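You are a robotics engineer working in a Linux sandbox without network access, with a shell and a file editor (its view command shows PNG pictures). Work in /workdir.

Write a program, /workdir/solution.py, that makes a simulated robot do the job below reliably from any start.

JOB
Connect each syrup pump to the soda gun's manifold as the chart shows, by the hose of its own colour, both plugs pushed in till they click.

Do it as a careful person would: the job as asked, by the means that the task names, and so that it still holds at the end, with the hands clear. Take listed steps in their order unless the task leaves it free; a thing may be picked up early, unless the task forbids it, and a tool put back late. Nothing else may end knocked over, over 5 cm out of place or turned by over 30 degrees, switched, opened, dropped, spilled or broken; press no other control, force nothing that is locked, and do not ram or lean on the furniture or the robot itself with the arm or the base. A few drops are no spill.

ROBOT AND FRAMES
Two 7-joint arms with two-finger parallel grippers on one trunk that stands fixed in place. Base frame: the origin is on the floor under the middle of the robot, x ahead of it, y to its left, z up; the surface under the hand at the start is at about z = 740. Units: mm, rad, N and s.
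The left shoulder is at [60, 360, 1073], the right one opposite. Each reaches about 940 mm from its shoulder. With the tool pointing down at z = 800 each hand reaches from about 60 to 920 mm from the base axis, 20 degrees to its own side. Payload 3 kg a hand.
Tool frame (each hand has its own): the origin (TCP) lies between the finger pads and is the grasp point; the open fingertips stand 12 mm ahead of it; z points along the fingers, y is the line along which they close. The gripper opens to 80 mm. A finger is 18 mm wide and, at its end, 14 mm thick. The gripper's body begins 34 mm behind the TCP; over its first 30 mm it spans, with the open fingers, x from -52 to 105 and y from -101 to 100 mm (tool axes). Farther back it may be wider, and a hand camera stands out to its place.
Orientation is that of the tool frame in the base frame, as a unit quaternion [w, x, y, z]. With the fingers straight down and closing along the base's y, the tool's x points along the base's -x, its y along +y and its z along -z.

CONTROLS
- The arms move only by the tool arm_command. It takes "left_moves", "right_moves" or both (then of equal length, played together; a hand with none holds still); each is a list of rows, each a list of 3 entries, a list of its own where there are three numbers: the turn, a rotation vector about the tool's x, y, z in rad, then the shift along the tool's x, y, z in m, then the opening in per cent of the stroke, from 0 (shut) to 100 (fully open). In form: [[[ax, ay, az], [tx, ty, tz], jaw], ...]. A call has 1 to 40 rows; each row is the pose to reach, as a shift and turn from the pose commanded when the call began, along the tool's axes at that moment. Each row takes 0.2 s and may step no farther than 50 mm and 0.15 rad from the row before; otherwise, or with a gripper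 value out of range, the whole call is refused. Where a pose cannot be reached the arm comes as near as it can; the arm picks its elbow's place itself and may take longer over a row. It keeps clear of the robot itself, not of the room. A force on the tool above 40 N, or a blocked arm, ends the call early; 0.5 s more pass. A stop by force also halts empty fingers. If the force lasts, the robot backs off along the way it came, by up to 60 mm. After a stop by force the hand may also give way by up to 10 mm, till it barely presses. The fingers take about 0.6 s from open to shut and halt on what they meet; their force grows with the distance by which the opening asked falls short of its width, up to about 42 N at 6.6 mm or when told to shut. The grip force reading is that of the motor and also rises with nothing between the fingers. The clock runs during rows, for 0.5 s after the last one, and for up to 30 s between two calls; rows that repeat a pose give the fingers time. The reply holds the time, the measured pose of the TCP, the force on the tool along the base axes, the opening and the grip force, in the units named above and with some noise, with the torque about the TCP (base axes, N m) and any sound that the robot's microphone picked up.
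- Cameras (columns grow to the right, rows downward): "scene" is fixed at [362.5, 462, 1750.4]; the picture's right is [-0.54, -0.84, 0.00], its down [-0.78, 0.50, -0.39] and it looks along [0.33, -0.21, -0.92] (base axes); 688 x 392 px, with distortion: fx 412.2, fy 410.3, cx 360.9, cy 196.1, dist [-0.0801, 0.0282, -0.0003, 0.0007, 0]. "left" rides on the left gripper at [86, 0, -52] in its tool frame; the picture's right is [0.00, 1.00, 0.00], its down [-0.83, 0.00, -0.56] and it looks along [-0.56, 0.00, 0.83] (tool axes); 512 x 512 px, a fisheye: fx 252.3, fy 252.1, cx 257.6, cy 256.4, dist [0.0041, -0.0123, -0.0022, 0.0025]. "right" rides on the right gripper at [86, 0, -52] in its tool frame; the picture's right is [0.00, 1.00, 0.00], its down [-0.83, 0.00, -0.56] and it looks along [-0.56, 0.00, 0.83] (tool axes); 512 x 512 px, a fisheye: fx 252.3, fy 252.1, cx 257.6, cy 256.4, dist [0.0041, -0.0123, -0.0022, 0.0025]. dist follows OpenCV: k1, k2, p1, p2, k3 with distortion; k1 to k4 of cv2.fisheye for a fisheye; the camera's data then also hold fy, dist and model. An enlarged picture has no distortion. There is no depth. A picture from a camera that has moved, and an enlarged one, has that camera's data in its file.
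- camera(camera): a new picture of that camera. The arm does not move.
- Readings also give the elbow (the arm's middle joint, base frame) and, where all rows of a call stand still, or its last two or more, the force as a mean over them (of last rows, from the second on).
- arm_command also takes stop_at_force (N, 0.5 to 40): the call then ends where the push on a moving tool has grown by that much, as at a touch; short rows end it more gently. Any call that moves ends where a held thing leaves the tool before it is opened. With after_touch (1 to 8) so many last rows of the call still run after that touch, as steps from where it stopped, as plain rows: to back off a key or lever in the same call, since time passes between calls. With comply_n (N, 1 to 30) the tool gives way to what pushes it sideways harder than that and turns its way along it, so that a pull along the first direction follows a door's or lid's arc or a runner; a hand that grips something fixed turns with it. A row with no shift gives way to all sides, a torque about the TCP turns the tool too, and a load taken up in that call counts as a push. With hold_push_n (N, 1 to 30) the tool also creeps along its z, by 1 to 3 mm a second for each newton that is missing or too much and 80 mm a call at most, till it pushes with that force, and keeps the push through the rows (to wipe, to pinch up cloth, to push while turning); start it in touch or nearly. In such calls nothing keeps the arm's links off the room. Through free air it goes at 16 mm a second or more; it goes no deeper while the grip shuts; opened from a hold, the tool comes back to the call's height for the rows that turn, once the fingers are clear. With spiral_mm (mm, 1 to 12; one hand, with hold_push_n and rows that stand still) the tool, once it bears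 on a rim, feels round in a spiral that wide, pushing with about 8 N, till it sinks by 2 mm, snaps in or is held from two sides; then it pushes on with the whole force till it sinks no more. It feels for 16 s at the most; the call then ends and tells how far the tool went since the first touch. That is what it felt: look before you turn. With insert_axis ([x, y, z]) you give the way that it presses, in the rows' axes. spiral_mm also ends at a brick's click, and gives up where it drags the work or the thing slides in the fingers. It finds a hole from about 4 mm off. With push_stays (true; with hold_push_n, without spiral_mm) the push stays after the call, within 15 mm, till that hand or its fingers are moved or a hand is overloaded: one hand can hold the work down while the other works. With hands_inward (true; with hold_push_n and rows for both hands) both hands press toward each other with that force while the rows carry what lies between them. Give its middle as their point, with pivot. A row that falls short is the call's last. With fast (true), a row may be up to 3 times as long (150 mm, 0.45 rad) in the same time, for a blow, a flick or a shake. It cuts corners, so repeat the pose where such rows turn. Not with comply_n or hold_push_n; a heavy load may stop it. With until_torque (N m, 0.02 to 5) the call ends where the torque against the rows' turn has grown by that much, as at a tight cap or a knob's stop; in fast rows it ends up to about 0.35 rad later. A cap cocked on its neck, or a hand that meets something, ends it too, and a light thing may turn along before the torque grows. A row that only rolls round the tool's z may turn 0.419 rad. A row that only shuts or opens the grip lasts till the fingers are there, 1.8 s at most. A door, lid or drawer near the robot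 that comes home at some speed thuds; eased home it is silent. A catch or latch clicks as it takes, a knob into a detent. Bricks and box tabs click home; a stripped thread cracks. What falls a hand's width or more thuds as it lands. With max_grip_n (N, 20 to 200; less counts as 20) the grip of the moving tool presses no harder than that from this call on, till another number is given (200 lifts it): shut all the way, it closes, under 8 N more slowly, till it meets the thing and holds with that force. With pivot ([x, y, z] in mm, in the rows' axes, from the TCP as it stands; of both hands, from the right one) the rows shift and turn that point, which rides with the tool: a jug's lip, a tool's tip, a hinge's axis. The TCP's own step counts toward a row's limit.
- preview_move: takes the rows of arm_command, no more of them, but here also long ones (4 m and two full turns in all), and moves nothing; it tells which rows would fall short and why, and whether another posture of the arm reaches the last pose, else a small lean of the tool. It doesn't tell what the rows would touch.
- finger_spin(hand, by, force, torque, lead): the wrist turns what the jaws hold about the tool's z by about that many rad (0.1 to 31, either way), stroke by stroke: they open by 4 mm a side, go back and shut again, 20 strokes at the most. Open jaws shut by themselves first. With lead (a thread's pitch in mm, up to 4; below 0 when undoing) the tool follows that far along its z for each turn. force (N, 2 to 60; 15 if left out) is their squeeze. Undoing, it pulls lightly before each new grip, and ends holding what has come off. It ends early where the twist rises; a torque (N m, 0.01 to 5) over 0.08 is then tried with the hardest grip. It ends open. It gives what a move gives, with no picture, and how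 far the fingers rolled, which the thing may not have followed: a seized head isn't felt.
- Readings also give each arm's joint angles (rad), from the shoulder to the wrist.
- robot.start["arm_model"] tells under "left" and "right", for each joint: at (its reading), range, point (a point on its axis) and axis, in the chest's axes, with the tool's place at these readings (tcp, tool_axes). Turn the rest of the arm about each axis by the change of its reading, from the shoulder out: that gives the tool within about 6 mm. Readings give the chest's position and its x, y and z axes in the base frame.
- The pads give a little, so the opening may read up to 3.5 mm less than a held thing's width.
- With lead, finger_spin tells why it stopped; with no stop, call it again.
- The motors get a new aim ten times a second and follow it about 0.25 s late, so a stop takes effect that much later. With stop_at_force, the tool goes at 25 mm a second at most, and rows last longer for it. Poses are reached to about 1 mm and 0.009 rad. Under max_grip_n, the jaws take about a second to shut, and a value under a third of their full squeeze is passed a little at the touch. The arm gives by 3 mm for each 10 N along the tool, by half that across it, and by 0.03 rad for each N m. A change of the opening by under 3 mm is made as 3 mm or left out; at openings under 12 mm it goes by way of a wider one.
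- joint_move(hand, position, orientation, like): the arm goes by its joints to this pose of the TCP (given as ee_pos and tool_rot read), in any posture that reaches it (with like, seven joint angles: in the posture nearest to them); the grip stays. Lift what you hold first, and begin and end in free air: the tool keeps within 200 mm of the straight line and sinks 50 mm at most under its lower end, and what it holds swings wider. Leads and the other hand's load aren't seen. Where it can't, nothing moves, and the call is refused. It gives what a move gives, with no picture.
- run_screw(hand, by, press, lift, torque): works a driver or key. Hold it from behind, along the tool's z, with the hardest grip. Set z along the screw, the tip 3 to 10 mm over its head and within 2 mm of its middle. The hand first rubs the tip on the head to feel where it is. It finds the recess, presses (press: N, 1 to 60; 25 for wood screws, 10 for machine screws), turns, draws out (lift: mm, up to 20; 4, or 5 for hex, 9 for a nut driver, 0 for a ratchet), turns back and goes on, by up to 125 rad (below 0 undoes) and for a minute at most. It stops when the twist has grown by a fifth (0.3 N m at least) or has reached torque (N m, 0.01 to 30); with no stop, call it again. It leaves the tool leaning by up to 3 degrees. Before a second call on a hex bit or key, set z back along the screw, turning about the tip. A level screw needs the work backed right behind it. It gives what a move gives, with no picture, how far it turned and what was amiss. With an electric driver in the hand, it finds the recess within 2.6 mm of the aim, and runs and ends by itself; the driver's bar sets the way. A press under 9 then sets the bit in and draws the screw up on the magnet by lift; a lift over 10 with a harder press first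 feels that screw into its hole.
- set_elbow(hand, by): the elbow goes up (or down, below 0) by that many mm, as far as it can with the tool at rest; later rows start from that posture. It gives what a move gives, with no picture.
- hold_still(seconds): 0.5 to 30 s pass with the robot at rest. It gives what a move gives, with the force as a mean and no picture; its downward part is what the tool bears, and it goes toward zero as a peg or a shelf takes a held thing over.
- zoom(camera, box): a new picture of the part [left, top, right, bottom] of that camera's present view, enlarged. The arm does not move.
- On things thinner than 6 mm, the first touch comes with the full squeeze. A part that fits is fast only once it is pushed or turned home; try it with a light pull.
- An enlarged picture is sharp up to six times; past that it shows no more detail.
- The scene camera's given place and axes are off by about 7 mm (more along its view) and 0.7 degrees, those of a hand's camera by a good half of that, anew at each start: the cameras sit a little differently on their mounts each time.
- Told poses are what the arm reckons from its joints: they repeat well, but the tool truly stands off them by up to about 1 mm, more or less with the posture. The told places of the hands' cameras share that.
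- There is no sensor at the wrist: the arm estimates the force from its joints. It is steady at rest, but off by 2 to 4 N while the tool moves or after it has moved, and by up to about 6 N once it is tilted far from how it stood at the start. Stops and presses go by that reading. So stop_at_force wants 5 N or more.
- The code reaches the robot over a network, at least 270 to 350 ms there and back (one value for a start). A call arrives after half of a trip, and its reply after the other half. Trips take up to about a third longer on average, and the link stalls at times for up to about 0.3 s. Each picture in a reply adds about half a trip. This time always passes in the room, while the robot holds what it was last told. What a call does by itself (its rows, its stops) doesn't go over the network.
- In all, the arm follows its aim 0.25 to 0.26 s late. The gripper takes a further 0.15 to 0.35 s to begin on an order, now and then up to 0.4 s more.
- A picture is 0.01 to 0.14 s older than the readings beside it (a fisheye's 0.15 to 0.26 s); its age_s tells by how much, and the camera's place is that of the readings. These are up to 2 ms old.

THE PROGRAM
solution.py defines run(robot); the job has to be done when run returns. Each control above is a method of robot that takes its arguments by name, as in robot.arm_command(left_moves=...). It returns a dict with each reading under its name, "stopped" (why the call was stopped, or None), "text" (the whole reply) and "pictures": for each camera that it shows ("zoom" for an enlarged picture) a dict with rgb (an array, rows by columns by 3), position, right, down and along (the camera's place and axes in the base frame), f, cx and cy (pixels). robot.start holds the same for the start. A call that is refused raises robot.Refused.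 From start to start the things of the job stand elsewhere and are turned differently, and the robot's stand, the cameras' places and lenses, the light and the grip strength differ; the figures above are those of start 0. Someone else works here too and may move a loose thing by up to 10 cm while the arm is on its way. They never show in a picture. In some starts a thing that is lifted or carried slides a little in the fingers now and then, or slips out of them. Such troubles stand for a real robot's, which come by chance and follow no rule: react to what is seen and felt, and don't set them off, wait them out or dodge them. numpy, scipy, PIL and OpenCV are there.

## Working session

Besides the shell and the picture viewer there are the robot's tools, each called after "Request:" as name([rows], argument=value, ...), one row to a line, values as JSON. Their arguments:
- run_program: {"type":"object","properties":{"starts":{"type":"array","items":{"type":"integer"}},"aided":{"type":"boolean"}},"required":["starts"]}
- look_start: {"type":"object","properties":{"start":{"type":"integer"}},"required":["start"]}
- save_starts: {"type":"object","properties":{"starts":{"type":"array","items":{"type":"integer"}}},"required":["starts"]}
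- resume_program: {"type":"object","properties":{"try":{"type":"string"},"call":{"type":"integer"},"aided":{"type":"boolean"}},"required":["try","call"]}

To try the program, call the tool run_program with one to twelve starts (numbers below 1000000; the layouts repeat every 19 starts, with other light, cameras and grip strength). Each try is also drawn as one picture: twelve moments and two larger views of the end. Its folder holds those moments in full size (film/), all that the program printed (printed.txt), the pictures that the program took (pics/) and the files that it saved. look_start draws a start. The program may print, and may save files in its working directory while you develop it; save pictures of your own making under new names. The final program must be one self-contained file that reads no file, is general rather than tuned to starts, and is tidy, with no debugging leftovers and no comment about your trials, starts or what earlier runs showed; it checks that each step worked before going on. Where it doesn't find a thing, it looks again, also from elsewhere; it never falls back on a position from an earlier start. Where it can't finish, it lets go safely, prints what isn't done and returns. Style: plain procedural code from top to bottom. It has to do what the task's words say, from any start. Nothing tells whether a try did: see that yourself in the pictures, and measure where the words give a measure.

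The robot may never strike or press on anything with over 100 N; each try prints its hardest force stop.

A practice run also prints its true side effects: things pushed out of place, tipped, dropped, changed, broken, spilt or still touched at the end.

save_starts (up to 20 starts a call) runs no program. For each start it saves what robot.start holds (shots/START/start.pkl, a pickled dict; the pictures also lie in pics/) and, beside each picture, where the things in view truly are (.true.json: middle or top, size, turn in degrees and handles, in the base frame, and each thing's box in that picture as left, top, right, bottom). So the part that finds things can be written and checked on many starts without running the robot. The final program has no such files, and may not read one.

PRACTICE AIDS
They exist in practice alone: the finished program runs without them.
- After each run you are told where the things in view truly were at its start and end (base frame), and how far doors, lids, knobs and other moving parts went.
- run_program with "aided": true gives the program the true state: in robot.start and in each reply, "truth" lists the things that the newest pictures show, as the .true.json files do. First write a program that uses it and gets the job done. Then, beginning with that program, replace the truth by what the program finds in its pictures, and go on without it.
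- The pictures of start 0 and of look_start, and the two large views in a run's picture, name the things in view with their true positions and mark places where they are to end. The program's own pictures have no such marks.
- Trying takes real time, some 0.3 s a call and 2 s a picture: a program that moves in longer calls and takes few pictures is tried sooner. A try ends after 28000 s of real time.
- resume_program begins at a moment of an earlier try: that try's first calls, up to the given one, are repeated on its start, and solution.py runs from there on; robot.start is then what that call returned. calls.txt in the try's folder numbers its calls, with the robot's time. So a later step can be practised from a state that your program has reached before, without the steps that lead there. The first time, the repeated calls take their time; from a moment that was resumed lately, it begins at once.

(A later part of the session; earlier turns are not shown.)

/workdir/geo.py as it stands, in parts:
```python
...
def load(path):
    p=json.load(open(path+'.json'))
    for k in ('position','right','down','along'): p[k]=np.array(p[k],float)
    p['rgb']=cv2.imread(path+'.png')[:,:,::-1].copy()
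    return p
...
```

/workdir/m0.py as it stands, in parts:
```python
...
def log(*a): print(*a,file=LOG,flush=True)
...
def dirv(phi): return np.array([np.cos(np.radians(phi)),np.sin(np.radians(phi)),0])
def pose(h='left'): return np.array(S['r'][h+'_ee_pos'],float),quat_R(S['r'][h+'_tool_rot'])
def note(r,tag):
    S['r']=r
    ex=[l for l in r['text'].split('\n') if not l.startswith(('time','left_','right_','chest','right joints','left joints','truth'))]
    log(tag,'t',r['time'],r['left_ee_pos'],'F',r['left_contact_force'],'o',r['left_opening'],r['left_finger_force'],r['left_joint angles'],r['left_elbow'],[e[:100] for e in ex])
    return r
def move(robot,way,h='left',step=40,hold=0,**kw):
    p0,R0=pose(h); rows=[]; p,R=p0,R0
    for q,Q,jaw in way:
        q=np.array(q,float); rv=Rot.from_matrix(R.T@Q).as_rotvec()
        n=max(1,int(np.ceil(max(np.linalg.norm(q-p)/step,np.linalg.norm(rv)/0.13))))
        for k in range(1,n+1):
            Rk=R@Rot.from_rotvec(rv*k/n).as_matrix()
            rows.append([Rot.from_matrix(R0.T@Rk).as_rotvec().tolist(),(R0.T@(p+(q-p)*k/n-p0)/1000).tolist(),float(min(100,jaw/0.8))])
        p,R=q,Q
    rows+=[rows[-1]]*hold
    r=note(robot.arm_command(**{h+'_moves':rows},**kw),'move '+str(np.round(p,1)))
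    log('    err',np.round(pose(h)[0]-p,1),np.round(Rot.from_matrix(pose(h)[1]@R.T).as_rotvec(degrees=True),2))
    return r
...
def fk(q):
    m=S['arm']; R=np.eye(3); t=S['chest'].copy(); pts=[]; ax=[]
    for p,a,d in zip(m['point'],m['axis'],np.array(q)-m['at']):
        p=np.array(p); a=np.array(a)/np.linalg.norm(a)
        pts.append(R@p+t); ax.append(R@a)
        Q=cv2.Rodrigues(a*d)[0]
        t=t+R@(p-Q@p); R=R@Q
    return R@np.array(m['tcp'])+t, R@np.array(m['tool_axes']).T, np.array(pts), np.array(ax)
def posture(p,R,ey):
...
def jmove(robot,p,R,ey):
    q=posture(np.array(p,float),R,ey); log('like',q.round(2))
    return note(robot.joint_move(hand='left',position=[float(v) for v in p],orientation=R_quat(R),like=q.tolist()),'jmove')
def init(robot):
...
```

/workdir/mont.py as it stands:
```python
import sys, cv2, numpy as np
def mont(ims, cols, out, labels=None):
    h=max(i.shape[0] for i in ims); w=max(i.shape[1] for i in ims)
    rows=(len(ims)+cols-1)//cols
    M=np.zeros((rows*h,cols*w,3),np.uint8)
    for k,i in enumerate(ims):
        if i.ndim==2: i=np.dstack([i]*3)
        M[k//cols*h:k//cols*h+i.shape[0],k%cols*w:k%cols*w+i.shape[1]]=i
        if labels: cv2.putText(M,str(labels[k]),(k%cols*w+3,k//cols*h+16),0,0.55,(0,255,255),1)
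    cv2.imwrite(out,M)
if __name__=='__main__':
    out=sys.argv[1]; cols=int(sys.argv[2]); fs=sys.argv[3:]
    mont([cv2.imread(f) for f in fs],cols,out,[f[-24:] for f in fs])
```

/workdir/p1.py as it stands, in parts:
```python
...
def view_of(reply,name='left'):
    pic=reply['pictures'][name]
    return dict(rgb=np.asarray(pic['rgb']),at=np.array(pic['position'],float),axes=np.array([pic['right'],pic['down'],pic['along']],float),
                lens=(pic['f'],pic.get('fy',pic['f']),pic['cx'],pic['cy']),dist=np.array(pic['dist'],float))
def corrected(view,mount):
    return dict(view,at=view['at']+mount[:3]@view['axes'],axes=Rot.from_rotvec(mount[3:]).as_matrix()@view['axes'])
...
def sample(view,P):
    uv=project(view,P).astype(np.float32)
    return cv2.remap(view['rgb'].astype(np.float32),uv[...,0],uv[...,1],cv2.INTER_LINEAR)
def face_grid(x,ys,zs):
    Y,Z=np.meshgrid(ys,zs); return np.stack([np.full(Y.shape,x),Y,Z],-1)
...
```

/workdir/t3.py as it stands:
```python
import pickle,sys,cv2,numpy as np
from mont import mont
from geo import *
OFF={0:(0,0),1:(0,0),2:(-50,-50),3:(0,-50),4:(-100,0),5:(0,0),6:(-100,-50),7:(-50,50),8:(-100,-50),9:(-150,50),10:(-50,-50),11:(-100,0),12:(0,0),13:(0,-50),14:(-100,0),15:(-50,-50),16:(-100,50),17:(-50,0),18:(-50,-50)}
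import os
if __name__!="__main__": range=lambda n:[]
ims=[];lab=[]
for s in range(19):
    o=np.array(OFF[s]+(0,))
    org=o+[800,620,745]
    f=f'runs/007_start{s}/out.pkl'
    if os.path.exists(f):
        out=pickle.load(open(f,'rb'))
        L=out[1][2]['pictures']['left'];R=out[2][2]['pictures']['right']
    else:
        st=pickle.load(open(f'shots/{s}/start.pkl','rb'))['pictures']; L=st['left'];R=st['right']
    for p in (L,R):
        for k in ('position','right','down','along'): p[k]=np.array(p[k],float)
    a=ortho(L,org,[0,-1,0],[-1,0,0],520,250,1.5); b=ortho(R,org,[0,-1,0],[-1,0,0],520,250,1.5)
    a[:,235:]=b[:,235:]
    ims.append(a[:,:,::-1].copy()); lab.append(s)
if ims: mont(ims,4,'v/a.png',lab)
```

View /workdir/v/a.png

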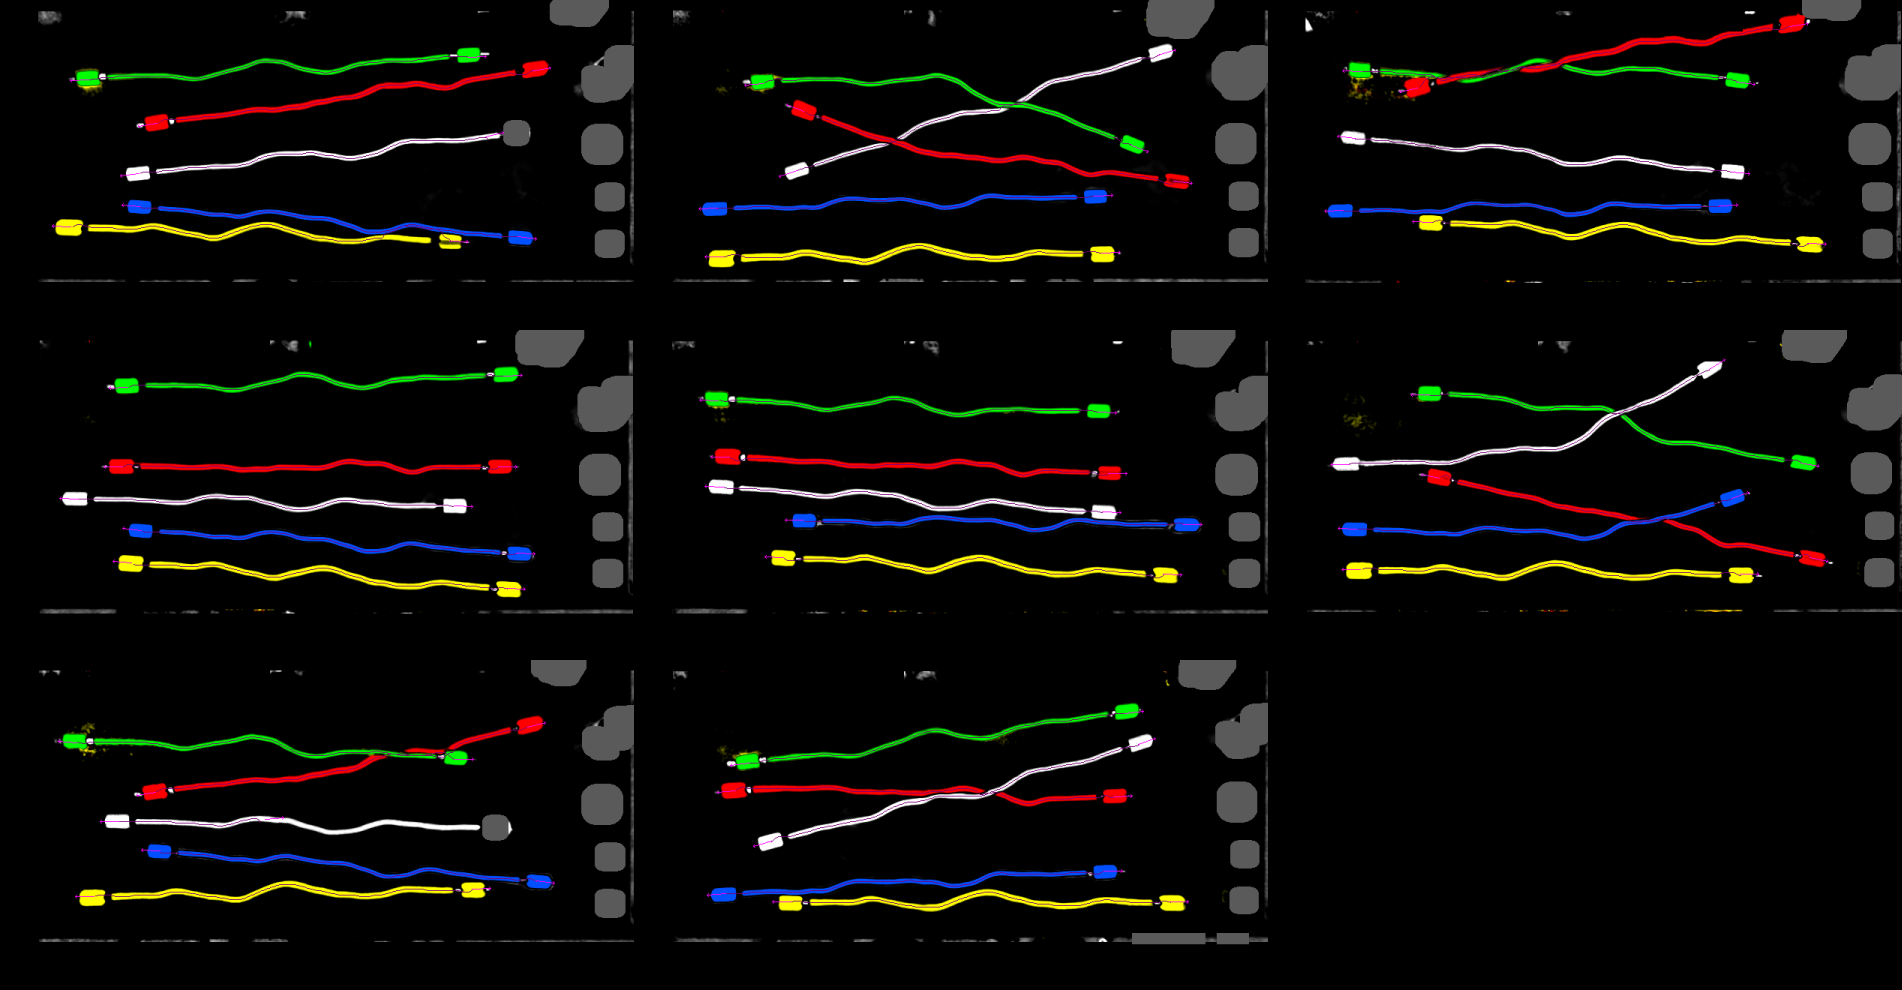

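```bash
cd /workdir; cat > t12.py <<'E'
from p2 import *
import pickle,time
from t3 import OFF
from mont import mont
CAL=pickle.load(open('cal.pkl','rb'))
ims=[]
for s in (0,2,4,6,9,15):
    out=pickle.load(open(f'runs/007_start{s}/out.pkl','rb')); o=np.array(OFF[s]+(0,))
    rows=CAL[s,'left'][0]; face=rows[:,0].mean()
    v=corrected(view_of(out[3][2]),CAL[s,'left'][1])
    A,B=np.meshgrid(np.arange(330,-60,-1.),np.arange(600,30,-1.),indexing='ij')
    G=np.stack([face+130+A*np.sin(.6),B+o[1],780+A*np.cos(.6)],-1)
    im=sample(v,G)
    r=[x for x in out if x[0]=='c1' and x[1]=='right'][0]
    v=corrected(view_of(r[2],'right'),CAL[s,'right'][1] if s!=15 else np.zeros(6))
    m=sample(v,face_grid(face,o[1]+np.arange(250,20,-.5),np.arange(845,770,-.5)))
    im=np.vstack([im,np.pad(m,((0,0),(0,570-m.shape[1]),(0,0)))])
    ims.append(im[:,:,::-1].astype(np.uint8).copy())
mont(ims,3,'v/a.png')
E
python3 t12.py
```

```text
(no output)
```

View /workdir/v/a.png

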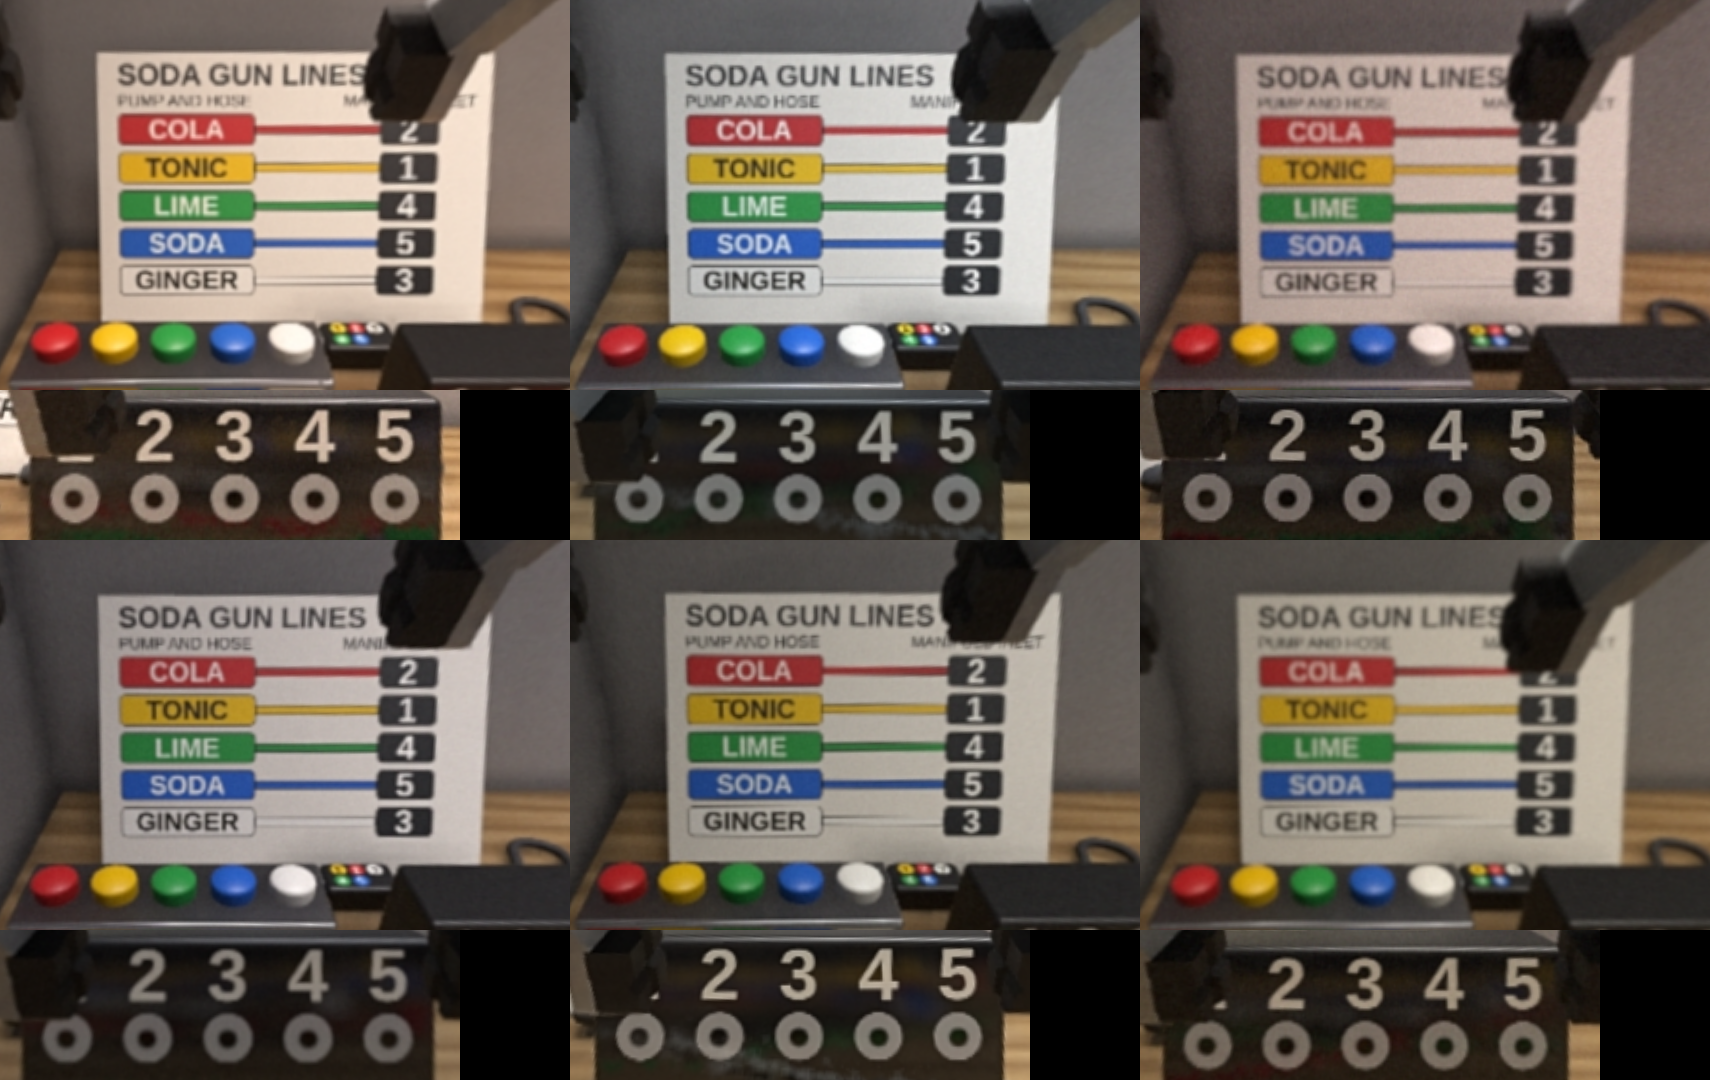

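```bash
mkdir -p /workdir/src; cd /workdir/src; cat > a_head.py <<'E'
"""Connect five syrup pumps to the soda gun's manifold as the chart shows.

The left hand does the work. It finds the sockets, calibrates its camera on them and reads the
chart. Then it repeats: look at the counter, choose one step, do it. A step plugs in one plug,
or first makes room for the hand by moving a plug or raking a hose away from the boxes.
Lengths are in mm, angles in degrees, positions in the base frame.
"""
import cv2
import numpy as np
from scipy import ndimage, sparse
from scipy.optimize import least_squares, linear_sum_assignment
from scipy.sparse.csgraph import dijkstra
from scipy.spatial.transform import Rotation

COLOURS = ('red', 'yellow', 'green', 'blue', 'white')
ROUGH_TABLE = 740.0
UP = np.array([0.0, 0.0, 1.0])
AHEAD = np.array([1.0, 0.0, 0.0])

PLUG_RADIUS = 8.5      # half the width of a plug's eight-sided body
PLUG_HALF = 14.5       # half the length of that body
STEM = 14.0            # the metal stem that goes into a socket
HOSE_HEIGHT = 7.0
HOSE_SPAN = 506.0      # from plug to plug along a hose
BENT_SPAN = 390.0      # how far sideways the free plug lies once the other is plugged in

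PITCH = 20.0           # the fingers lean towards the stem, so that the hand clears the boxes
GRIP_BACK = 3.5        # the TCP lies this far behind the middle of a gripped plug ...
GRIP_ABOVE = 6.9       # ... and this far above its axis
GRIP_OPENING = 25.0
FULL_GRIP = 1.0        # a grip raised by no more than this holds a plug well enough to push it in
LIGHT_GRIP = 7.5       # a grip raised by no more than this holds it well enough to move it
WIDE = 80.0
CAMERA_PLACE = np.array([86.0, 0.0, -52.0])
CAMERA_AIM = np.array([-0.66, 0.0, 0.75])

FIRST_LANE = 130.0     # distance from the boxes that the hand needs for the first hose
LATER_LANE = 164.0     # the same once plugs stand out of the boxes
LANE_WIDTH = 40.0
MOST_STEPS = 70


# ---------------------------------------------------------------- geometry

def heading(yaw):
    return np.array([np.cos(np.radians(yaw)), np.sin(np.radians(yaw)), 0.0])


def orientation(yaw, pitch, roll=0.0):
    """Fingers down, leaning by pitch towards the heading; roll turns about that heading."""
    turn = Rotation.from_euler('ZXY', [yaw, roll, -pitch], degrees=True)
    return turn.as_matrix() @ np.diag([-1.0, 1.0, -1.0])


def turn_vector(matrix):
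    return Rotation.from_matrix(matrix).as_rotvec()


def ramp(value, start, end):
    return np.clip((value - start) / (end - start), 0, 1)


def peak(values):
    """Row and column of the largest value, to a fraction of a cell."""
    inner = values[1:-1, 1:-1]
    i, j = np.add(np.unravel_index(inner.argmax(), inner.shape), 1)

    def vertex(before, at, after):
        return np.clip((before - after) / min(2 * (before - 2 * at + after), -1e-9), -1, 1)
    return i + vertex(*values[i - 1:i + 2, j]), j + vertex(*values[i, j - 1:j + 2])


# ---------------------------------------------------------------- the arm

def call(job, control, **arguments):
    reply = getattr(job['robot'], control)(**arguments)
    job['now'] = reply
    if heard(job, 'pop'):
        job['doubtful'] |= job['plugged']
    return reply


def heard(job, sound):
    lines = job['now'].get('text', '').split('\n')
    return any(line.startswith('heard') and sound in line for line in lines)


def pose(job, hand='left'):
    w, x, y, z = job['now'][hand + '_tool_rot']
    return np.array(job['now'][hand + '_ee_pos'], float), Rotation.from_quat([x, y, z, w]).as_matrix()


def holding(job):
    return 13.0 < job['now']['left_opening'] < 19.5


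def move(job, stations, opening, step=40.0, rest=0, hand='left', **guards):
    """Go in straight lines through (position, orientation) stations; True if the last is reached."""
    origin, frame = pose(job, hand)
    rows, (at, axes) = [], (origin, frame)
    for number, (to, to_axes) in enumerate(stations):
        turn = turn_vector(axes.T @ to_axes)
        count = max(1, int(np.ceil(max(np.linalg.norm(to - at) / step, np.linalg.norm(turn) / 0.13))))
        if rows and len(rows) + count + rest > 40:
            return (move(job, stations[:number], opening, step, 0, hand, **guards)
                    and move(job, stations[number:], opening, step, rest, hand, **guards))
        for part in np.arange(1, count + 1) / count:
            between = axes @ Rotation.from_rotvec(turn * part).as_matrix()
            shift = frame.T @ (at + (to - at) * part - origin) / 1000
            rows.append([turn_vector(frame.T @ between).tolist(), shift.tolist(), opening / WIDE * 100])
        at, axes = to, to_axes
    reply = call(job, 'arm_command', **{hand + '_moves': rows + [rows[-1]] * rest}, **guards)
    return not reply['stopped'] and np.linalg.norm(pose(job, hand)[0] - at) < 8


def nudge(job, shift, opening, step=40.0, rest=0, **guards):
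    at, axes = pose(job)
    return move(job, [(at + shift, axes)], opening, step, rest, **guards)


def set_fingers(job, opening):
    nudge(job, np.zeros(3), opening, rest=1)


def arm_chain(job, angles):
    """TCP, tool axes, and each joint's place and axis at these joint angles."""
    model = job['arm']
    axes, origin, places, spindles = np.eye(3), job['chest'], [], []
    for point, axis, change in zip(np.array(model['point']), np.array(model['axis']), angles - model['at']):
        places.append(axes @ point + origin)
        spindles.append(axes @ axis)
        turn = cv2.Rodrigues(axis / np.linalg.norm(axis) * change)[0]
        origin, axes = origin + axes @ (point - turn @ point), axes @ turn
    return axes @ model['tcp'] + origin, axes @ np.transpose(model['tool_axes']), np.array(places), np.array(spindles)


def pose_error(chain, at, axes):
    return np.r_[at - chain[0], 300 * cv2.Rodrigues(axes @ chain[1].T)[0].ravel()]


def follow(job, angles, stations):
    """The joint angles that the arm passes on straight lines through these stations."""
    passed = [angles]
    for to, to_axes in stations:
        at, axes = arm_chain(job, angles)[:2]
        turn = turn_vector(axes.T @ to_axes)
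        count = 1 + int(max(np.linalg.norm(to - at) / 40, np.linalg.norm(turn) / 0.12))
        for part in np.repeat(np.arange(1, count + 1) / count, 2):
            chain = arm_chain(job, angles)
            error = pose_error(chain, at + (to - at) * part, axes @ cv2.Rodrigues(turn * part)[0])
            rates = np.c_[np.cross(chain[3], chain[0] - chain[2]), 300 * chain[3]].T
            angles = angles + rates.T @ np.linalg.solve(rates @ rates.T + 100 * np.eye(6), error)
            passed.append(angles)
    return np.array(passed)


def best_posture(job, at, axes, stations):
    """A posture from which the coming stations keep the joints in range and the elbow off the wall."""
    low, high = np.transpose(job['arm']['range'])
    easy = np.array([0.0, 0.4, 0.0, 2.1, 0.0, 0.7, 0.0])
    choices = []
    for elbow in (170, 210, 250, 290, 330):
        def misfit(angles):
            chain = arm_chain(job, angles)
            return np.r_[pose_error(chain, at, axes), 0.3 * (angles - easy), 0.05 * (chain[2][3, 1] - elbow)]
        angles = least_squares(misfit, easy, bounds=(low + 0.1, high - 0.1), max_nfev=40).x
        passed = follow(job, angles, stations)
        spare = np.minimum(passed - low, high - passed).min()
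        elbows = np.array([arm_chain(job, a)[2][3, 1] for a in passed[::2]])
        cost = (max(0, elbows.max() - job['wall'] + 175) / 15 + max(0, 130 - elbows.min()) / 60
                + 8 * max(0, 0.3 - spare) + 0.05 * np.abs(np.diff(passed, axis=0)).sum())
        choices.append((cost, elbow, angles))
    return min(choices)[2]


def travel(job, stations):
    """Go by the joints to a free place high over the first station, in a posture fit for all of them."""
    def high_over(at):
        return np.array([min(at[0], job['face'] - 110), min(at[1], job['wall'] - 190), max(at[2], job['table'] + 190)])
    at, axes = pose(job)
    if np.linalg.norm(high_over(at) - at) > 15:
        move(job, [(at + max(0, job['table'] + 140 - at[2]) * UP, axes), (high_over(at), axes)], job['now']['left_opening'] * 0.99)
    at, axes = high_over(stations[0][0]), stations[0][1]
    x, y, z, w = Rotation.from_matrix(axes).as_quat().tolist()
    like = best_posture(job, at, axes, stations).tolist()
    try:
        call(job, 'joint_move', hand='left', position=at.tolist(), orientation=[w, x, y, z], like=like)
    except job['robot'].Refused:
        move(job, [(at, axes)], WIDE)


# ---------------------------------------------------------------- the hand's camera

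def take_view(job):
    picture = job['robot'].camera(camera='left')['pictures']['left']
    return dict(rgb=np.asarray(picture['rgb'], np.float32), at=np.array(picture['position'], float),
                axes=np.array([picture['right'], picture['down'], picture['along']], float),
                lens=(picture['f'], picture['fy'], picture['cx'], picture['cy']), dist=np.array(picture['dist']))


def remounted(view, mount):
    """The view with the error of the camera's mount (a shift and a turn) taken out."""
    return dict(view, at=view['at'] + mount[:3] @ view['axes'],
                axes=Rotation.from_rotvec(mount[3:]).as_matrix() @ view['axes'])


def view_from(job, station, opening=WIDE):
    move(job, [station], opening, rest=1)
    return remounted(take_view(job), job['mount'])


def project(view, points):
    local = (points - view['at']) @ view['axes'].T
    radius = np.maximum(np.hypot(local[..., 0], local[..., 1]), 1e-9)
    angle = np.minimum(np.arctan2(radius, local[..., 2]), 1.3)
    scale = angle * np.polyval(np.r_[view['dist'][::-1], 1], angle ** 2) / radius
    return local[..., :2] * scale[..., None] * view['lens'][:2] + view['lens'][2:]


def sample(view, points):
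    """The picture's colours at a grid of points in the room."""
    pixels = project(view, points).astype(np.float32)
    return cv2.remap(view['rgb'], pixels[..., 0], pixels[..., 1], cv2.INTER_LINEAR)


def upright_grid(x, ys, zs):
    y, z = np.meshgrid(ys, zs)
    return np.stack([np.full(y.shape, x), y, z], -1)


def level_grid(xs, ys, z):
    x, y = np.meshgrid(xs, ys, indexing='ij')
    return np.stack([x, y, np.full(x.shape, z)], -1)


def tint(image):
    """Redness and blueness, whatever the brightness."""
    logs = np.log(image + 3)
    return logs[..., [0, 2]] - logs[..., 1:2]


def paint(image, wood, cell_size=1.0):
    """How much each point looks like each hose colour, and like anything grey, against the wood."""
    image = cv2.GaussianBlur(image, (0, 0), 0.8 / cell_size)
    red, blue = np.moveaxis(tint(image) - wood, -1, 0)
    shares = dict(red=ramp(red, 0.15, 0.5),
                  yellow=ramp(-blue, 0.22, 0.5) * ramp(red, -0.4, -0.2) * ramp(red, 0.35, 0.2),
                  green=ramp(-red, 0.25, 0.65) * ramp(blue, 0.2, 0.05),
                  blue=ramp(blue, 0.35, 0.6) * ramp(-red, 0.15, 0.3))
    grey = ramp(blue, 0.08, 0.2) * ramp(-red, 0.03, 0.11)
    around = cv2.medianBlur(np.clip(image[..., 1], 0, 255).astype(np.uint8), int(45 / cell_size) | 1)
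    lighter = np.log((image[..., 1] + 3) / (around + 3.0))
    near_blue = ndimage.maximum_filter(shares['blue'], int(5 / cell_size) | 1)
    shares['yellow'] *= ramp(lighter, -0.25, 0.0)
    shares['white'] = grey * ramp(lighter, -0.1, 0.2) * (1 - near_blue)
    shares['grey'] = grey * (1 - shares['blue'])
    return {name: share.astype(np.float32) for name, share in shares.items()}


E
cat > b_sockets.py <<'E'
# ---------------------------------------------------------------- the sockets
# A row of five sockets is (x, y, z of the middle one, spacing). Row 0 is the one on the left.

def row_points(row):
    x, y, z, spacing = row
    return np.array([[x, y + k * spacing, z] for k in (2, 1, 0, -1, -2)])


def hole_contrast(image, cell_size):
    """How much darker a socket-sized disc is than the darkest quarter, and the whole, of its rim."""
    light = np.log(image.max(-1) + 12)
    reach = int(np.ceil(10 / cell_size))
    a, b = np.mgrid[-reach:reach + 1, -reach:reach + 1] * cell_size
    radius = np.hypot(a, b)

    def mean(weights):
        return cv2.filter2D(light, -1, (weights / weights.sum()).astype(np.float32))

    def within(limit):
        return np.clip((limit - radius) / cell_size + 0.5, 0, 1)
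    rim = within(9.5) - within(5.5)
    quarters = [mean(rim * side) for side in (a >= abs(b), -a >= abs(b), b >= abs(a), -b >= abs(a))]
    disc = mean(within(4.0))
    return np.min(quarters, 0) - disc, np.mean(quarters, 0) - disc


def rough_rows(views):
    """Sweep an upright plane over the counter for two rows of five dark holes."""
    ys, zs = np.arange(-200, 760, 2.0), ROUGH_TABLE + np.arange(40, 61, 2.0)
    found = np.zeros((len(ys), 5))
    for x in np.arange(540, 920, 5.0):
        contrasts = [hole_contrast(sample(view, upright_grid(x, ys, zs)), 2.0)[0] for view in views]
        holes = np.mean([np.clip(ndimage.maximum_filter(c, 3), 0, 0.5) for c in contrasts], 0)
        for spacing in range(36, 50, 2):
            five = np.array([np.roll(holes, k * spacing // 2, 1) for k in range(-2, 3)])
            score = cv2.GaussianBlur(five.mean(0) + five.min(0), (0, 0), 1) / 2
            rows = np.c_[score.max(0), np.full(len(ys), x), ys, zs[score.argmax(0)], np.full(len(ys), spacing)]
            found = np.where(rows[:, :1] > found[:, :1], rows, found)
    first = found[found[:, 0].argmax()]
    rest = found[(abs(ys - first[2]) > 200) & (abs(found[:, 1] - first[1]) < 45)]
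    if not len(rest) or rest[:, 0].max() < 0.08:
        return None
    return np.array(sorted([first[1:], rest[rest[:, 0].argmax(), 1:]], key=lambda row: -row[1]))


def spot_holes(view, row, reach):
    """(number, pixel) of the row's holes that show clearly within reach of where they should be."""
    offsets = np.arange(-reach - 10, reach + 10.1, 0.5)
    points = row_points(row)
    contrasts = [hole_contrast(sample(view, upright_grid(x, y + offsets, z + offsets)), 0.5) for x, y, z in points]
    together = sum(np.clip(least, 0, 0.6) for least, _ in contrasts)[20:-20, 20:-20]
    top, left = np.add(np.unravel_index(together.argmax(), together.shape), 14)
    spots = []
    for number, (point, (least, mean)) in enumerate(zip(points, contrasts)):
        i, j = np.add(peak(mean[top:top + 13, left:left + 13]), (top, left))
        hole = point + [0, offsets[0] + j / 2, offsets[0] + i / 2]
        pixel, ray, index = project(view, hole), hole - view['at'], (round(i), round(j))
        if (least[index] > max(0.15, 0.6 * mean[index]) and ray[0] > 0.5 * np.linalg.norm(ray)
                and np.linalg.norm(pixel - view['lens'][2:]) < 235):
            spots.append((number, pixel))
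    return spots if len(spots) >= 3 else []


def adjust(sightings, rows, mount):
    """The rows and the camera's mount that best explain all sightings, and the misfits in mm."""
    guess = np.r_[mount, rows.ravel()]

    def misfit(values):
        parts = [values[:3] / 8, values[3:6] / 0.015, (values[6:] - guess[6:]) / 30]
        for view, side, spots in sightings:
            if spots:
                points = row_points(values[6:].reshape(2, 4)[side])[[number for number, _ in spots]]
                error = project(remounted(view, values[:6]), points) - [pixel for _, pixel in spots]
                parts.append((error * np.linalg.norm(points - view['at'], axis=1)[:, None] / view['lens'][0]).ravel())
        return np.concatenate(parts)
    fit = least_squares(misfit, guess, loss='soft_l1', x_scale=[1] * 3 + [0.005] * 3 + [1] * 8)
    return fit.x[6:].reshape(2, 4), fit.x[:6], fit.fun[14:]


def calibrate(job, rows):
    """Look at both rows from several sides; True if that fixes them and the camera's mount."""
    looks = (((0, 27, 0), (35, 15, 0), (0, -3, 0), (10, 22, 25)),
             ((0, 27, 0), (-40, 15, 0), (0, 22, -25), (0, -3, 0), (35, 22, 15)))
    mount, sightings = np.zeros(6), []
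    job['face_views'] = [[], []]
    for side in (0, 1):
        for number, angles in enumerate(looks[side]):
            stations = [(rows[side, :3] - axes @ (235 * CAMERA_AIM + CAMERA_PLACE), axes)
                        for axes in (orientation(*a) for a in looks[side])]
            if number == 0:
                travel(job, stations)
            move(job, [stations[number]], WIDE, rest=1)
            view = take_view(job)
            job['face_views'][side].append(view)
            sightings.append((view, side, spot_holes(remounted(view, mount), rows[side], 17)))
            rows, mount, _ = adjust(sightings, rows, mount)
    sightings = [(view, side, spot_holes(remounted(view, mount), rows[side], 4)) for view, side, _ in sightings]
    job['rows'], job['mount'], misfits = adjust(sightings, rows, mount)
    whole = [sum(len(spots) == 5 for _, s, spots in sightings if s == side) for side in (0, 1)]
    return min(whole) >= 2 and misfits.std() < 0.6


def find_sockets(job):
    for x, y, z in ((450, 320, 960), (400, 260, 1020), (500, 380, 990)):
        stations = [(np.array([x, y - shift, z], float), orientation(0, 14)) for shift in (0, 190)]
        travel(job, stations)
        job['mount'] = np.zeros(6)
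        rows = rough_rows([view_from(job, station) for station in stations])
        if rows is not None:
            job['face'], job['wall'] = rows[:, 0].min(), row_points(rows[0])[0, 1] + 100
            if calibrate(job, rows):
                job['face'] = job['rows'][:, 0].mean()
                return
    raise RuntimeError('the sockets were not found')


# ---------------------------------------------------------------- labels and chart

def match_colours(shares):
    """For five patches and their shares of paint: which patch has which colour; None if unclear."""
    table = np.array([[patch[colour].mean() for colour in COLOURS[:4]] for patch in shares])
    table = np.c_[table, 0.3 - table.max(1)]
    colours, patches = linear_sum_assignment(-table.T)
    return dict(zip(COLOURS, patches)) if table[patches, colours].min() > 0.12 else None


def glyph(light):
    """A light figure on a dark ground, brought to a standard place and size."""
    low, high = np.percentile(light, (35, 98))
    ink = ramp(light, low + 0.3 * (high - low), high + 1e-3)
    parts, count = ndimage.label(ink > 0.15)
    if count == 0:
        return np.zeros(625)
    ink = ink * (parts == 1 + ndimage.sum(ink, parts, range(1, count + 1)).argmax())
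    places = np.indices(ink.shape).reshape(2, -1)
    middle = np.average(places, 1, ink.ravel())
    spread = np.sqrt(np.average((places - middle[:, None]) ** 2, 1, ink.ravel()))
    grid = np.mgrid[-2.4:2.4:25j, -2.4:2.4:25j].reshape(2, -1) * spread[:, None] + middle[:, None]
    figure = ndimage.gaussian_filter(ndimage.map_coordinates(ink, grid, order=1).reshape(25, 25), 1.0).ravel()
    return (figure - figure.mean()) / (np.linalg.norm(figure - figure.mean()) + 1e-9)


def face_patches(job, side, ys, zs):
    """A patch of the box's face at each socket; the median over the views takes the fingers out."""
    views = [remounted(view, job['mount']) for view in job['face_views'][side]]
    return [np.median([sample(view, upright_grid(x, y + ys, z + zs)) for view in views], 0).astype(np.float32)
            for x, y, z in row_points(job['rows'][side])]


def chart_entries(job, view):
    """For each colour the figure at the end of its line on the chart; None if the chart is unclear."""
    up, across = np.meshgrid(np.arange(380, -60, -1.0), job['rows'][:, 1].mean() + np.arange(420, -320, -1.0), indexing='ij')
    image = sample(view, np.stack([job['face'] + 130 + 0.56 * up, across, job['table'] + 40 + 0.83 * up], -1))
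    light = image.max(-1)
    paper = ndimage.minimum_filter(ndimage.maximum_filter(image.min(-1), (45, 75)), (45, 75))
    dark = ndimage.binary_fill_holes(ndimage.binary_opening(light < 0.6 * paper, np.ones((2, 2))))
    dark = ndimage.binary_opening(ndimage.binary_closing(dark, np.ones((1, 25))), np.ones((15, 30)))
    plates = [(rows, columns) for rows, columns in ndimage.find_objects(ndimage.label(dark)[0])
              if 18 < rows.stop - rows.start < 45 and 38 < columns.stop - columns.start < 85]
    for _, columns in plates:
        column = [plate for plate in plates if abs(plate[1].start - columns.start) < 18]
        if len(column) == 5 and columns.start > 200:
            shares = paint(image, job['wood'])
            lines = [{c: shares[c][rows, max(0, cols.start - 270):cols.start] for c in COLOURS} for rows, cols in column]
            order = match_colours(lines)
            return order and {c: glyph(light[column[order[c]]][2:-2, 8:-8]) for c in COLOURS}
    return None


def read_chart(job):
    """Set job['sockets']: for each colour its socket in the left row and in the right one."""
    near = np.arange(-15, 15.1)
    labels = [match_colours([paint(patch, job['wood']) for patch in face_patches(job, side, near, near)]) for side in (0, 1)]
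    if bool(labels[0]) == bool(labels[1]):
        raise RuntimeError('the pumps could not be told from the manifold')
    pump = 0 if labels[0] else 1
    patches = face_patches(job, 1 - pump, np.arange(17, -17, -0.5), np.arange(46, 15, -0.5))
    numbers = np.array([glyph(patch.max(-1)) for patch in patches])
    for back, left, height, pitch in ((130, 20, 320, 34), (110, -30, 340, 30), (170, 70, 300, 38), (90, 20, 280, 36)):
        at = np.array([job['face'] - back, job['rows'][:, 1].mean() + left, job['table'] + height])
        travel(job, [(at, orientation(0, pitch))])
        entries = chart_entries(job, view_from(job, (at, orientation(0, pitch))))
        if entries:
            likeness = np.array([entries[colour] for colour in COLOURS]) @ numbers.T
            lines, inlets = linear_sum_assignment(-likeness)
            if likeness[lines, inlets].min() > 0.6 and (likeness.argmax(1) == inlets).sum() >= 4:
                job['sockets'] = {}
                for colour, inlet in zip(COLOURS, inlets):
                    job['sockets'][colour, pump] = row_points(job['rows'][pump])[labels[pump][colour]]
                    job['sockets'][colour, 1 - pump] = row_points(job['rows'][1 - pump])[inlet]
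                job['names'] = {pump: 'pump', 1 - pump: 'manifold'}
                return
    raise RuntimeError('the chart could not be read')


E
cat > c_table.py <<'E'
# ---------------------------------------------------------------- the counter, seen from above
# Maps have 1 mm cells; their first axis is x (job['xs']) and their second y (job['ys']).

def cell(job, points):
    return tuple(np.clip(np.round(points[..., k] - job[axis][0]).astype(int), 0, len(job[axis]) - 1)
                 for k, axis in enumerate(('xs', 'ys')))


def overview(job, variant=0):
    """Two views that cover the counter; each variant takes them from somewhat other places."""
    back, left, height = ((120, 0, 240), (150, -35, 270), (95, 20, 215))[variant % 3]
    ys = (min(job['rows'][0, 1] + left, job['wall'] - 170), job['rows'][1, 1] - 25 + left)
    stations = [(np.array([job['face'] - back, y, job['table'] + height]), orientation(0, -20)) for y in ys]
    stations.sort(key=lambda station: abs(station[0][1] - pose(job)[0][1]))
    travel(job, stations)
    return [view_from(job, station) for station in stations]


def top_view(job, views, height):
    grid = level_grid(job['xs'], job['ys'], job['table'] + height)
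    weights = np.exp([-abs(job['ys'] - view['at'][1]) / 8 for view in views])
    weights = (weights / weights.sum(0))[:, None, :, None]
    return (weights * [sample(view, grid) for view in views]).sum(0).astype(np.float32)


def measure_counter(job, views):
    """Find the wood's tint, the front edge, the wall, the boxes and what else stands about."""
    rows = job['rows']
    xs = job['xs'] = round(job['face']) + np.arange(-420, 40.0)
    ys = job['ys'] = np.arange(round(rows[1, 1]) - 310, round(rows[0, 1]) + 260.0)
    image = top_view(job, views, 0)
    deep, wide = (xs > job['face'] - 250) & (xs < job['face'] - 30), (ys > rows[1, 1] - 80) & (ys < rows[0, 1] + 90)
    job['wood'] = np.median(tint(image[deep][:, wide]).reshape(-1, 2), 0)
    grey = paint(image, job['wood'])['grey']
    woody = np.median(np.log(image[:, wide, 0] + 3) - grey[:, wide], 1)
    job['front'] = xs[(ndimage.gaussian_filter1d(woody, 1.5, order=1) * (xs < job['face'] - 150)).argmax()]
    rise = ndimage.gaussian_filter1d(np.median(grey[deep], 0), 2, order=1) * (ys > rows[0, 1] + 90)
    job['wall'] = max(ys[rise.argmax()] + 2, row_points(rows[0])[0, 1] + 100)
    job['boxes'] = np.zeros(grey.shape, bool)
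    for x, y, _, spacing in rows:
        job['boxes'][np.ix_(xs > x - 3, abs(ys - y) < 2.5 * spacing + 7)] = True
    job['counter'] = (xs > job['front'])[:, None] & (xs < job['face'] + 25)[:, None] & (ys < job['wall'] - 5) & ~job['boxes']


def stamp(job, heights, at, yaw, back, ahead, half_width, height):
    """Raise a map to this height over a rectangle that lies along the heading."""
    along, across = heading(yaw), heading(yaw + 90)
    corners = np.array([at + a * along + b * half_width * across for a, b in ((-back, 1), (ahead, 1), (ahead, -1), (-back, -1))])
    area = cv2.fillConvexPoly(np.zeros(heights.shape, np.uint8), np.c_[cell(job, corners)[::-1]].astype(np.int32), 1)
    heights[area > 0] = np.maximum(heights[area > 0], height)


def plug_candidates(job, share):
    """The places and axes that look most like a plug's body."""
    a, b = np.mgrid[-26:27, -26:27]
    yaws, responses = np.arange(0, 180, 10), []
    for cos, sin, _ in map(heading, yaws):
        along, across = abs(a * cos + b * sin), abs(b * cos - a * sin)
        flanks = (along < 14) * ramp(across, 3, 4) * ramp(across, 8, 7)
        core = (along < 14) * ramp(across, 4, 3)
        beside = (along < 20) * ramp(across, 11, 12) * ramp(across, 16, 15)
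        kernel = 0.8 * flanks / flanks.sum() + 0.2 * core / core.sum() - 0.6 * beside / beside.sum()
        responses.append(cv2.filter2D(share, -1, kernel.astype(np.float32)))
    best, which, plugs = np.max(responses, 0), np.argmax(responses, 0), []
    while len(plugs) < 5 and best.max() > 0.45:
        i, j = np.unravel_index(best.argmax(), best.shape)
        plugs.append(dict(at=np.array([job['xs'][i], job['ys'][j], job['table'] + PLUG_RADIUS]),
                          yaw=float(yaws[which[i, j]]), score=float(best[i, j])))
        best[max(i - 30, 0):i + 31, max(j - 30, 0):j + 31] = 0
    return plugs


def hose_paths(job, own, others, points):
    """The cheapest way between each two points: along the colour, else under other hoses."""
    cost = (1 + (1 - cv2.GaussianBlur(own, (0, 0), 1.5)) * np.where(others > 0.4, 4, 30))[::2, ::2]
    height, width = cost.shape
    index = np.arange(cost.size).reshape(cost.shape)
    starts, ends, costs = [], [], []
    for down, right in ((0, 1), (1, 0), (1, 1), (1, -1)):
        starts.append(index[:height - down, max(0, -right):width - max(0, right)].ravel())
        ends.append(starts[-1] + down * width + right)
        costs.append((cost.flat[starts[-1]] + cost.flat[ends[-1]]) * np.hypot(down, right))
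    graph = sparse.csr_matrix((np.concatenate(costs), (np.concatenate(starts), np.concatenate(ends))), (cost.size,) * 2)
    nodes = [index[tuple(k // 2 for k in cell(job, point))] for point in points]
    towards = dijkstra(graph, directed=False, indices=nodes, return_predecessors=True)[1]
    paths = {}
    for first, last in zip(*np.triu_indices(len(nodes), 1)):
        chain = [nodes[first]]
        while chain[-1] != nodes[last]:
            chain.append(towards[last, chain[-1]])
        i, j = np.divmod(chain, width)
        paths[first, last] = ndimage.uniform_filter1d(np.c_[job['xs'][2 * i], job['ys'][2 * j]], 5, 0, mode='nearest')
    return paths


def path_lengths(path):
    return np.r_[0, np.linalg.norm(np.diff(path, axis=0), axis=1).cumsum()]


def fit_plug(job, view, plug):
    """Refine a lying plug's place and heading by its outline as this camera would see it."""
    offsets = np.arange(-50, 50.1, 0.5)
    at, eye = plug['at'], view['at']
    share = paint(sample(view, level_grid(at[0] + offsets, at[1] + offsets, at[2])), job['wood'], 0.5)[plug['colour']]

    def outline(yaw, radius, start, end):
        angles = (np.arange(8) + 0.5) * np.pi / 4
        ring = 1.08 * radius * (np.outer(np.cos(angles), heading(yaw + 90)) + np.outer(np.sin(angles), UP))
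        points = np.vstack([at + ring + along * heading(yaw) for along in (start, end)])
        points = eye + (points - eye) * ((at[2] - eye[2]) / (points[:, 2:] - eye[2]))
        hull = cv2.convexHull(np.round((points - at + 50)[:, 1::-1] * 32).astype(np.int32))
        return cv2.fillConvexPoly(np.zeros(share.shape, np.uint8), hull, 1, shift=4)
    turns, scores = np.arange(-15, 16, 3), []
    for yaw in plug['yaw'] + turns:
        body = outline(yaw, PLUG_RADIUS, -PLUG_HALF, PLUG_HALF)
        bare = 1 - (outline(yaw, 5, -PLUG_HALF - 10, -PLUG_HALF) | outline(yaw, 4, PLUG_HALF, PLUG_HALF + STEM) & ~body)
        rim = cv2.dilate(body, cv2.getStructuringElement(cv2.MORPH_ELLIPSE, (13, 13))) - body
        kernel = (body * 1.0 - rim) * bare / (body * bare).sum()
        scores.append(cv2.matchTemplate(share, kernel[20:-20, 20:-20].astype(np.float32), cv2.TM_CCORR))
    tops = np.max(scores, (1, 2))
    i, j = peak(scores[tops.argmax()])
    turn = np.average(turns, weights=np.clip(tops - tops.max() + 0.02, 0, None))
    return dict(plug, at=at + [i / 2 - 10, j / 2 - 10, 0], yaw=(plug['yaw'] + turn + 180) % 360 - 180, score=tops.max())


def find_hose(job, views, colour, low, high):
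    """The lying plugs of a hose, each with its side and the hose's way from it."""
    free = [side for side in (0, 1) if (colour, side) not in job['plugged']]
    others = np.max([low[other] for other in COLOURS if other != colour], 0)
    plugs = plug_candidates(job, high[colour])
    if not plugs:
        return []

    def unseen(path):
        return (np.maximum(low[colour], others)[cell(job, path)] < 0.3).sum()
    if len(free) == 2:
        paths = hose_paths(job, low[colour], others, [plug['at'] for plug in plugs])
        doubts = {pair: unseen(path) / 40 + abs(path_lengths(path)[-1] - HOSE_SPAN) / 150
                  - sum(plugs[k]['score'] for k in pair) for pair, path in paths.items()}
        if doubts and min(doubts.values()) < 0:
            pair = min(doubts, key=doubts.get)
            ends = [dict(plugs[pair[0]], path=paths[pair]), dict(plugs[pair[1]], path=paths[pair][::-1])]
            ends.sort(key=lambda plug: -plug['at'][1])
            return [face_plug(job, views, dict(plug, colour=colour, side=side)) for side, plug in enumerate(ends)]
        parts, count = ndimage.label(ndimage.binary_dilation(low[colour] > 0.5, iterations=3))
        i, j = np.nonzero(parts == 1 + np.bincount(parts[parts > 0] - 1, minlength=1).argmax())
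        if not len(i):
            return []
        anchor = np.array([job['xs'][i[len(i) // 2]], job['ys'][j[len(i) // 2]]])
    else:
        anchor = job['sockets'][colour, 1 - free[0]] - 10 * AHEAD
    paths = hose_paths(job, low[colour], others, [anchor] + [plug['at'] for plug in plugs])
    doubts = [unseen(paths[0, k + 1]) / 60 - path_lengths(paths[0, k + 1])[-1] / 1000 - plug['score'] for k, plug in enumerate(plugs)]
    best = int(np.argmin(doubts))
    side = free[0] if len(free) == 1 else int(plugs[best]['at'][1] < anchor[1])
    plug = face_plug(job, views, dict(plugs[best], colour=colour, side=side, path=paths[0, best + 1][::-1]))
    return [plug] if plug['score'] > 0.5 else []


def face_plug(job, views, plug):
    """The plug heading away from its hose, and measured in the nearer view."""
    behind = plug['path'][min(20, len(plug['path']) - 1)]
    if (plug['at'][:2] - behind) @ heading(plug['yaw'])[:2] < 0:
        plug = dict(plug, yaw=plug['yaw'] - 180)
    return fit_plug(job, min(views, key=lambda view: abs(view['at'][1] - plug['at'][1])), plug)


def read_counter(job, views):
    """The lying plugs, and height maps of what is fixed and of each hose."""
    low, high, aloft = [{name: share * job['counter'] for name, share in paint(top_view(job, views, height), job['wood']).items()}
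                        for height in (HOSE_HEIGHT / 2, PLUG_RADIUS, 30)]
    scene = dict(plugs=[], hoses={}, under={}, shares=low)
    for colour in COLOURS:
        ends = sum((colour, side) in job['plugged'] for side in (0, 1))
        plugs = find_hose(job, views, colour, low, high) if ends < 2 else []
        seen = ndimage.binary_opening((aloft if ends == 2 else low)[colour] > 0.5, np.ones((3, 3)))
        if plugs:
            line = cv2.polylines(np.zeros(seen.shape, np.uint8), [np.c_[cell(job, plugs[0]['path'])[::-1]].astype(np.int32)], False, 1, 15)
            seen &= line > 0
        heights = ndimage.binary_dilation(seen, iterations=5) * 20.0 if ends == 2 else seen * HOSE_HEIGHT
        for plug in plugs:
            stamp(job, heights, plug['at'], plug['yaw'], PLUG_HALF + 11, PLUG_HALF + STEM + 1, 6, 13.5)
            stamp(job, heights, plug['at'], plug['yaw'], PLUG_HALF + 1, PLUG_HALF + 1, PLUG_RADIUS + 1, 2 * PLUG_RADIUS)
        scene['plugs'] += plugs
        scene['hoses'][colour] = heights
    loose = {plug['colour']: plug['path'] for plug in scene['plugs']}
    for colour, path in loose.items():
        along = cell(job, path[15:-15])
        covers = [((low[other][along] > 0.5) & (low[colour][along] < 0.3)).sum() for other in loose if other != colour]
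        scene['under'][colour] = sum(covers)
    scene['fixed'] = fixed_heights(job, low['grey'] * (ndimage.maximum_filter(scene['hoses']['white'], 9) == 0))
    return scene


def fixed_heights(job, grey):
    xs, ys = job['xs'], job['ys']
    things = cv2.morphologyEx((grey > 0.5).astype(np.uint8), cv2.MORPH_OPEN, cv2.getStructuringElement(cv2.MORPH_ELLIPSE, (21, 21)))
    things[:, ys > job['rows'][1, 1] - 130] = 0
    heights = ndimage.maximum_filter(things, 15) * np.where(xs > job['face'] - 25, 110.0, 60.0)[:, None]
    heights[job['boxes']] = heights[xs > job['face'] + 25] = 112
    heights[:, ys > job['wall'] - 6] = 1000
    for key in job['plugged']:
        stamp(job, heights, job['sockets'][key], 0, 46, 0, 12, job['sockets'][key][2] - job['table'] + 10)
    return heights


def survey(job):
    """Look at the counter; from other places too while a plug is missing."""
    missing = 2 * len(COLOURS) - len(job['plugged'])
    scenes = []
    for variant in range(3):
        scenes.append(read_counter(job, overview(job, variant + job['setbacks'])))
        if sum(plug['score'] > 0.5 for plug in scenes[-1]['plugs']) == missing:
            break
    return max(scenes, key=lambda scene: sum(plug['score'] for plug in scene['plugs']))


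E
```

```text
(no output)
```

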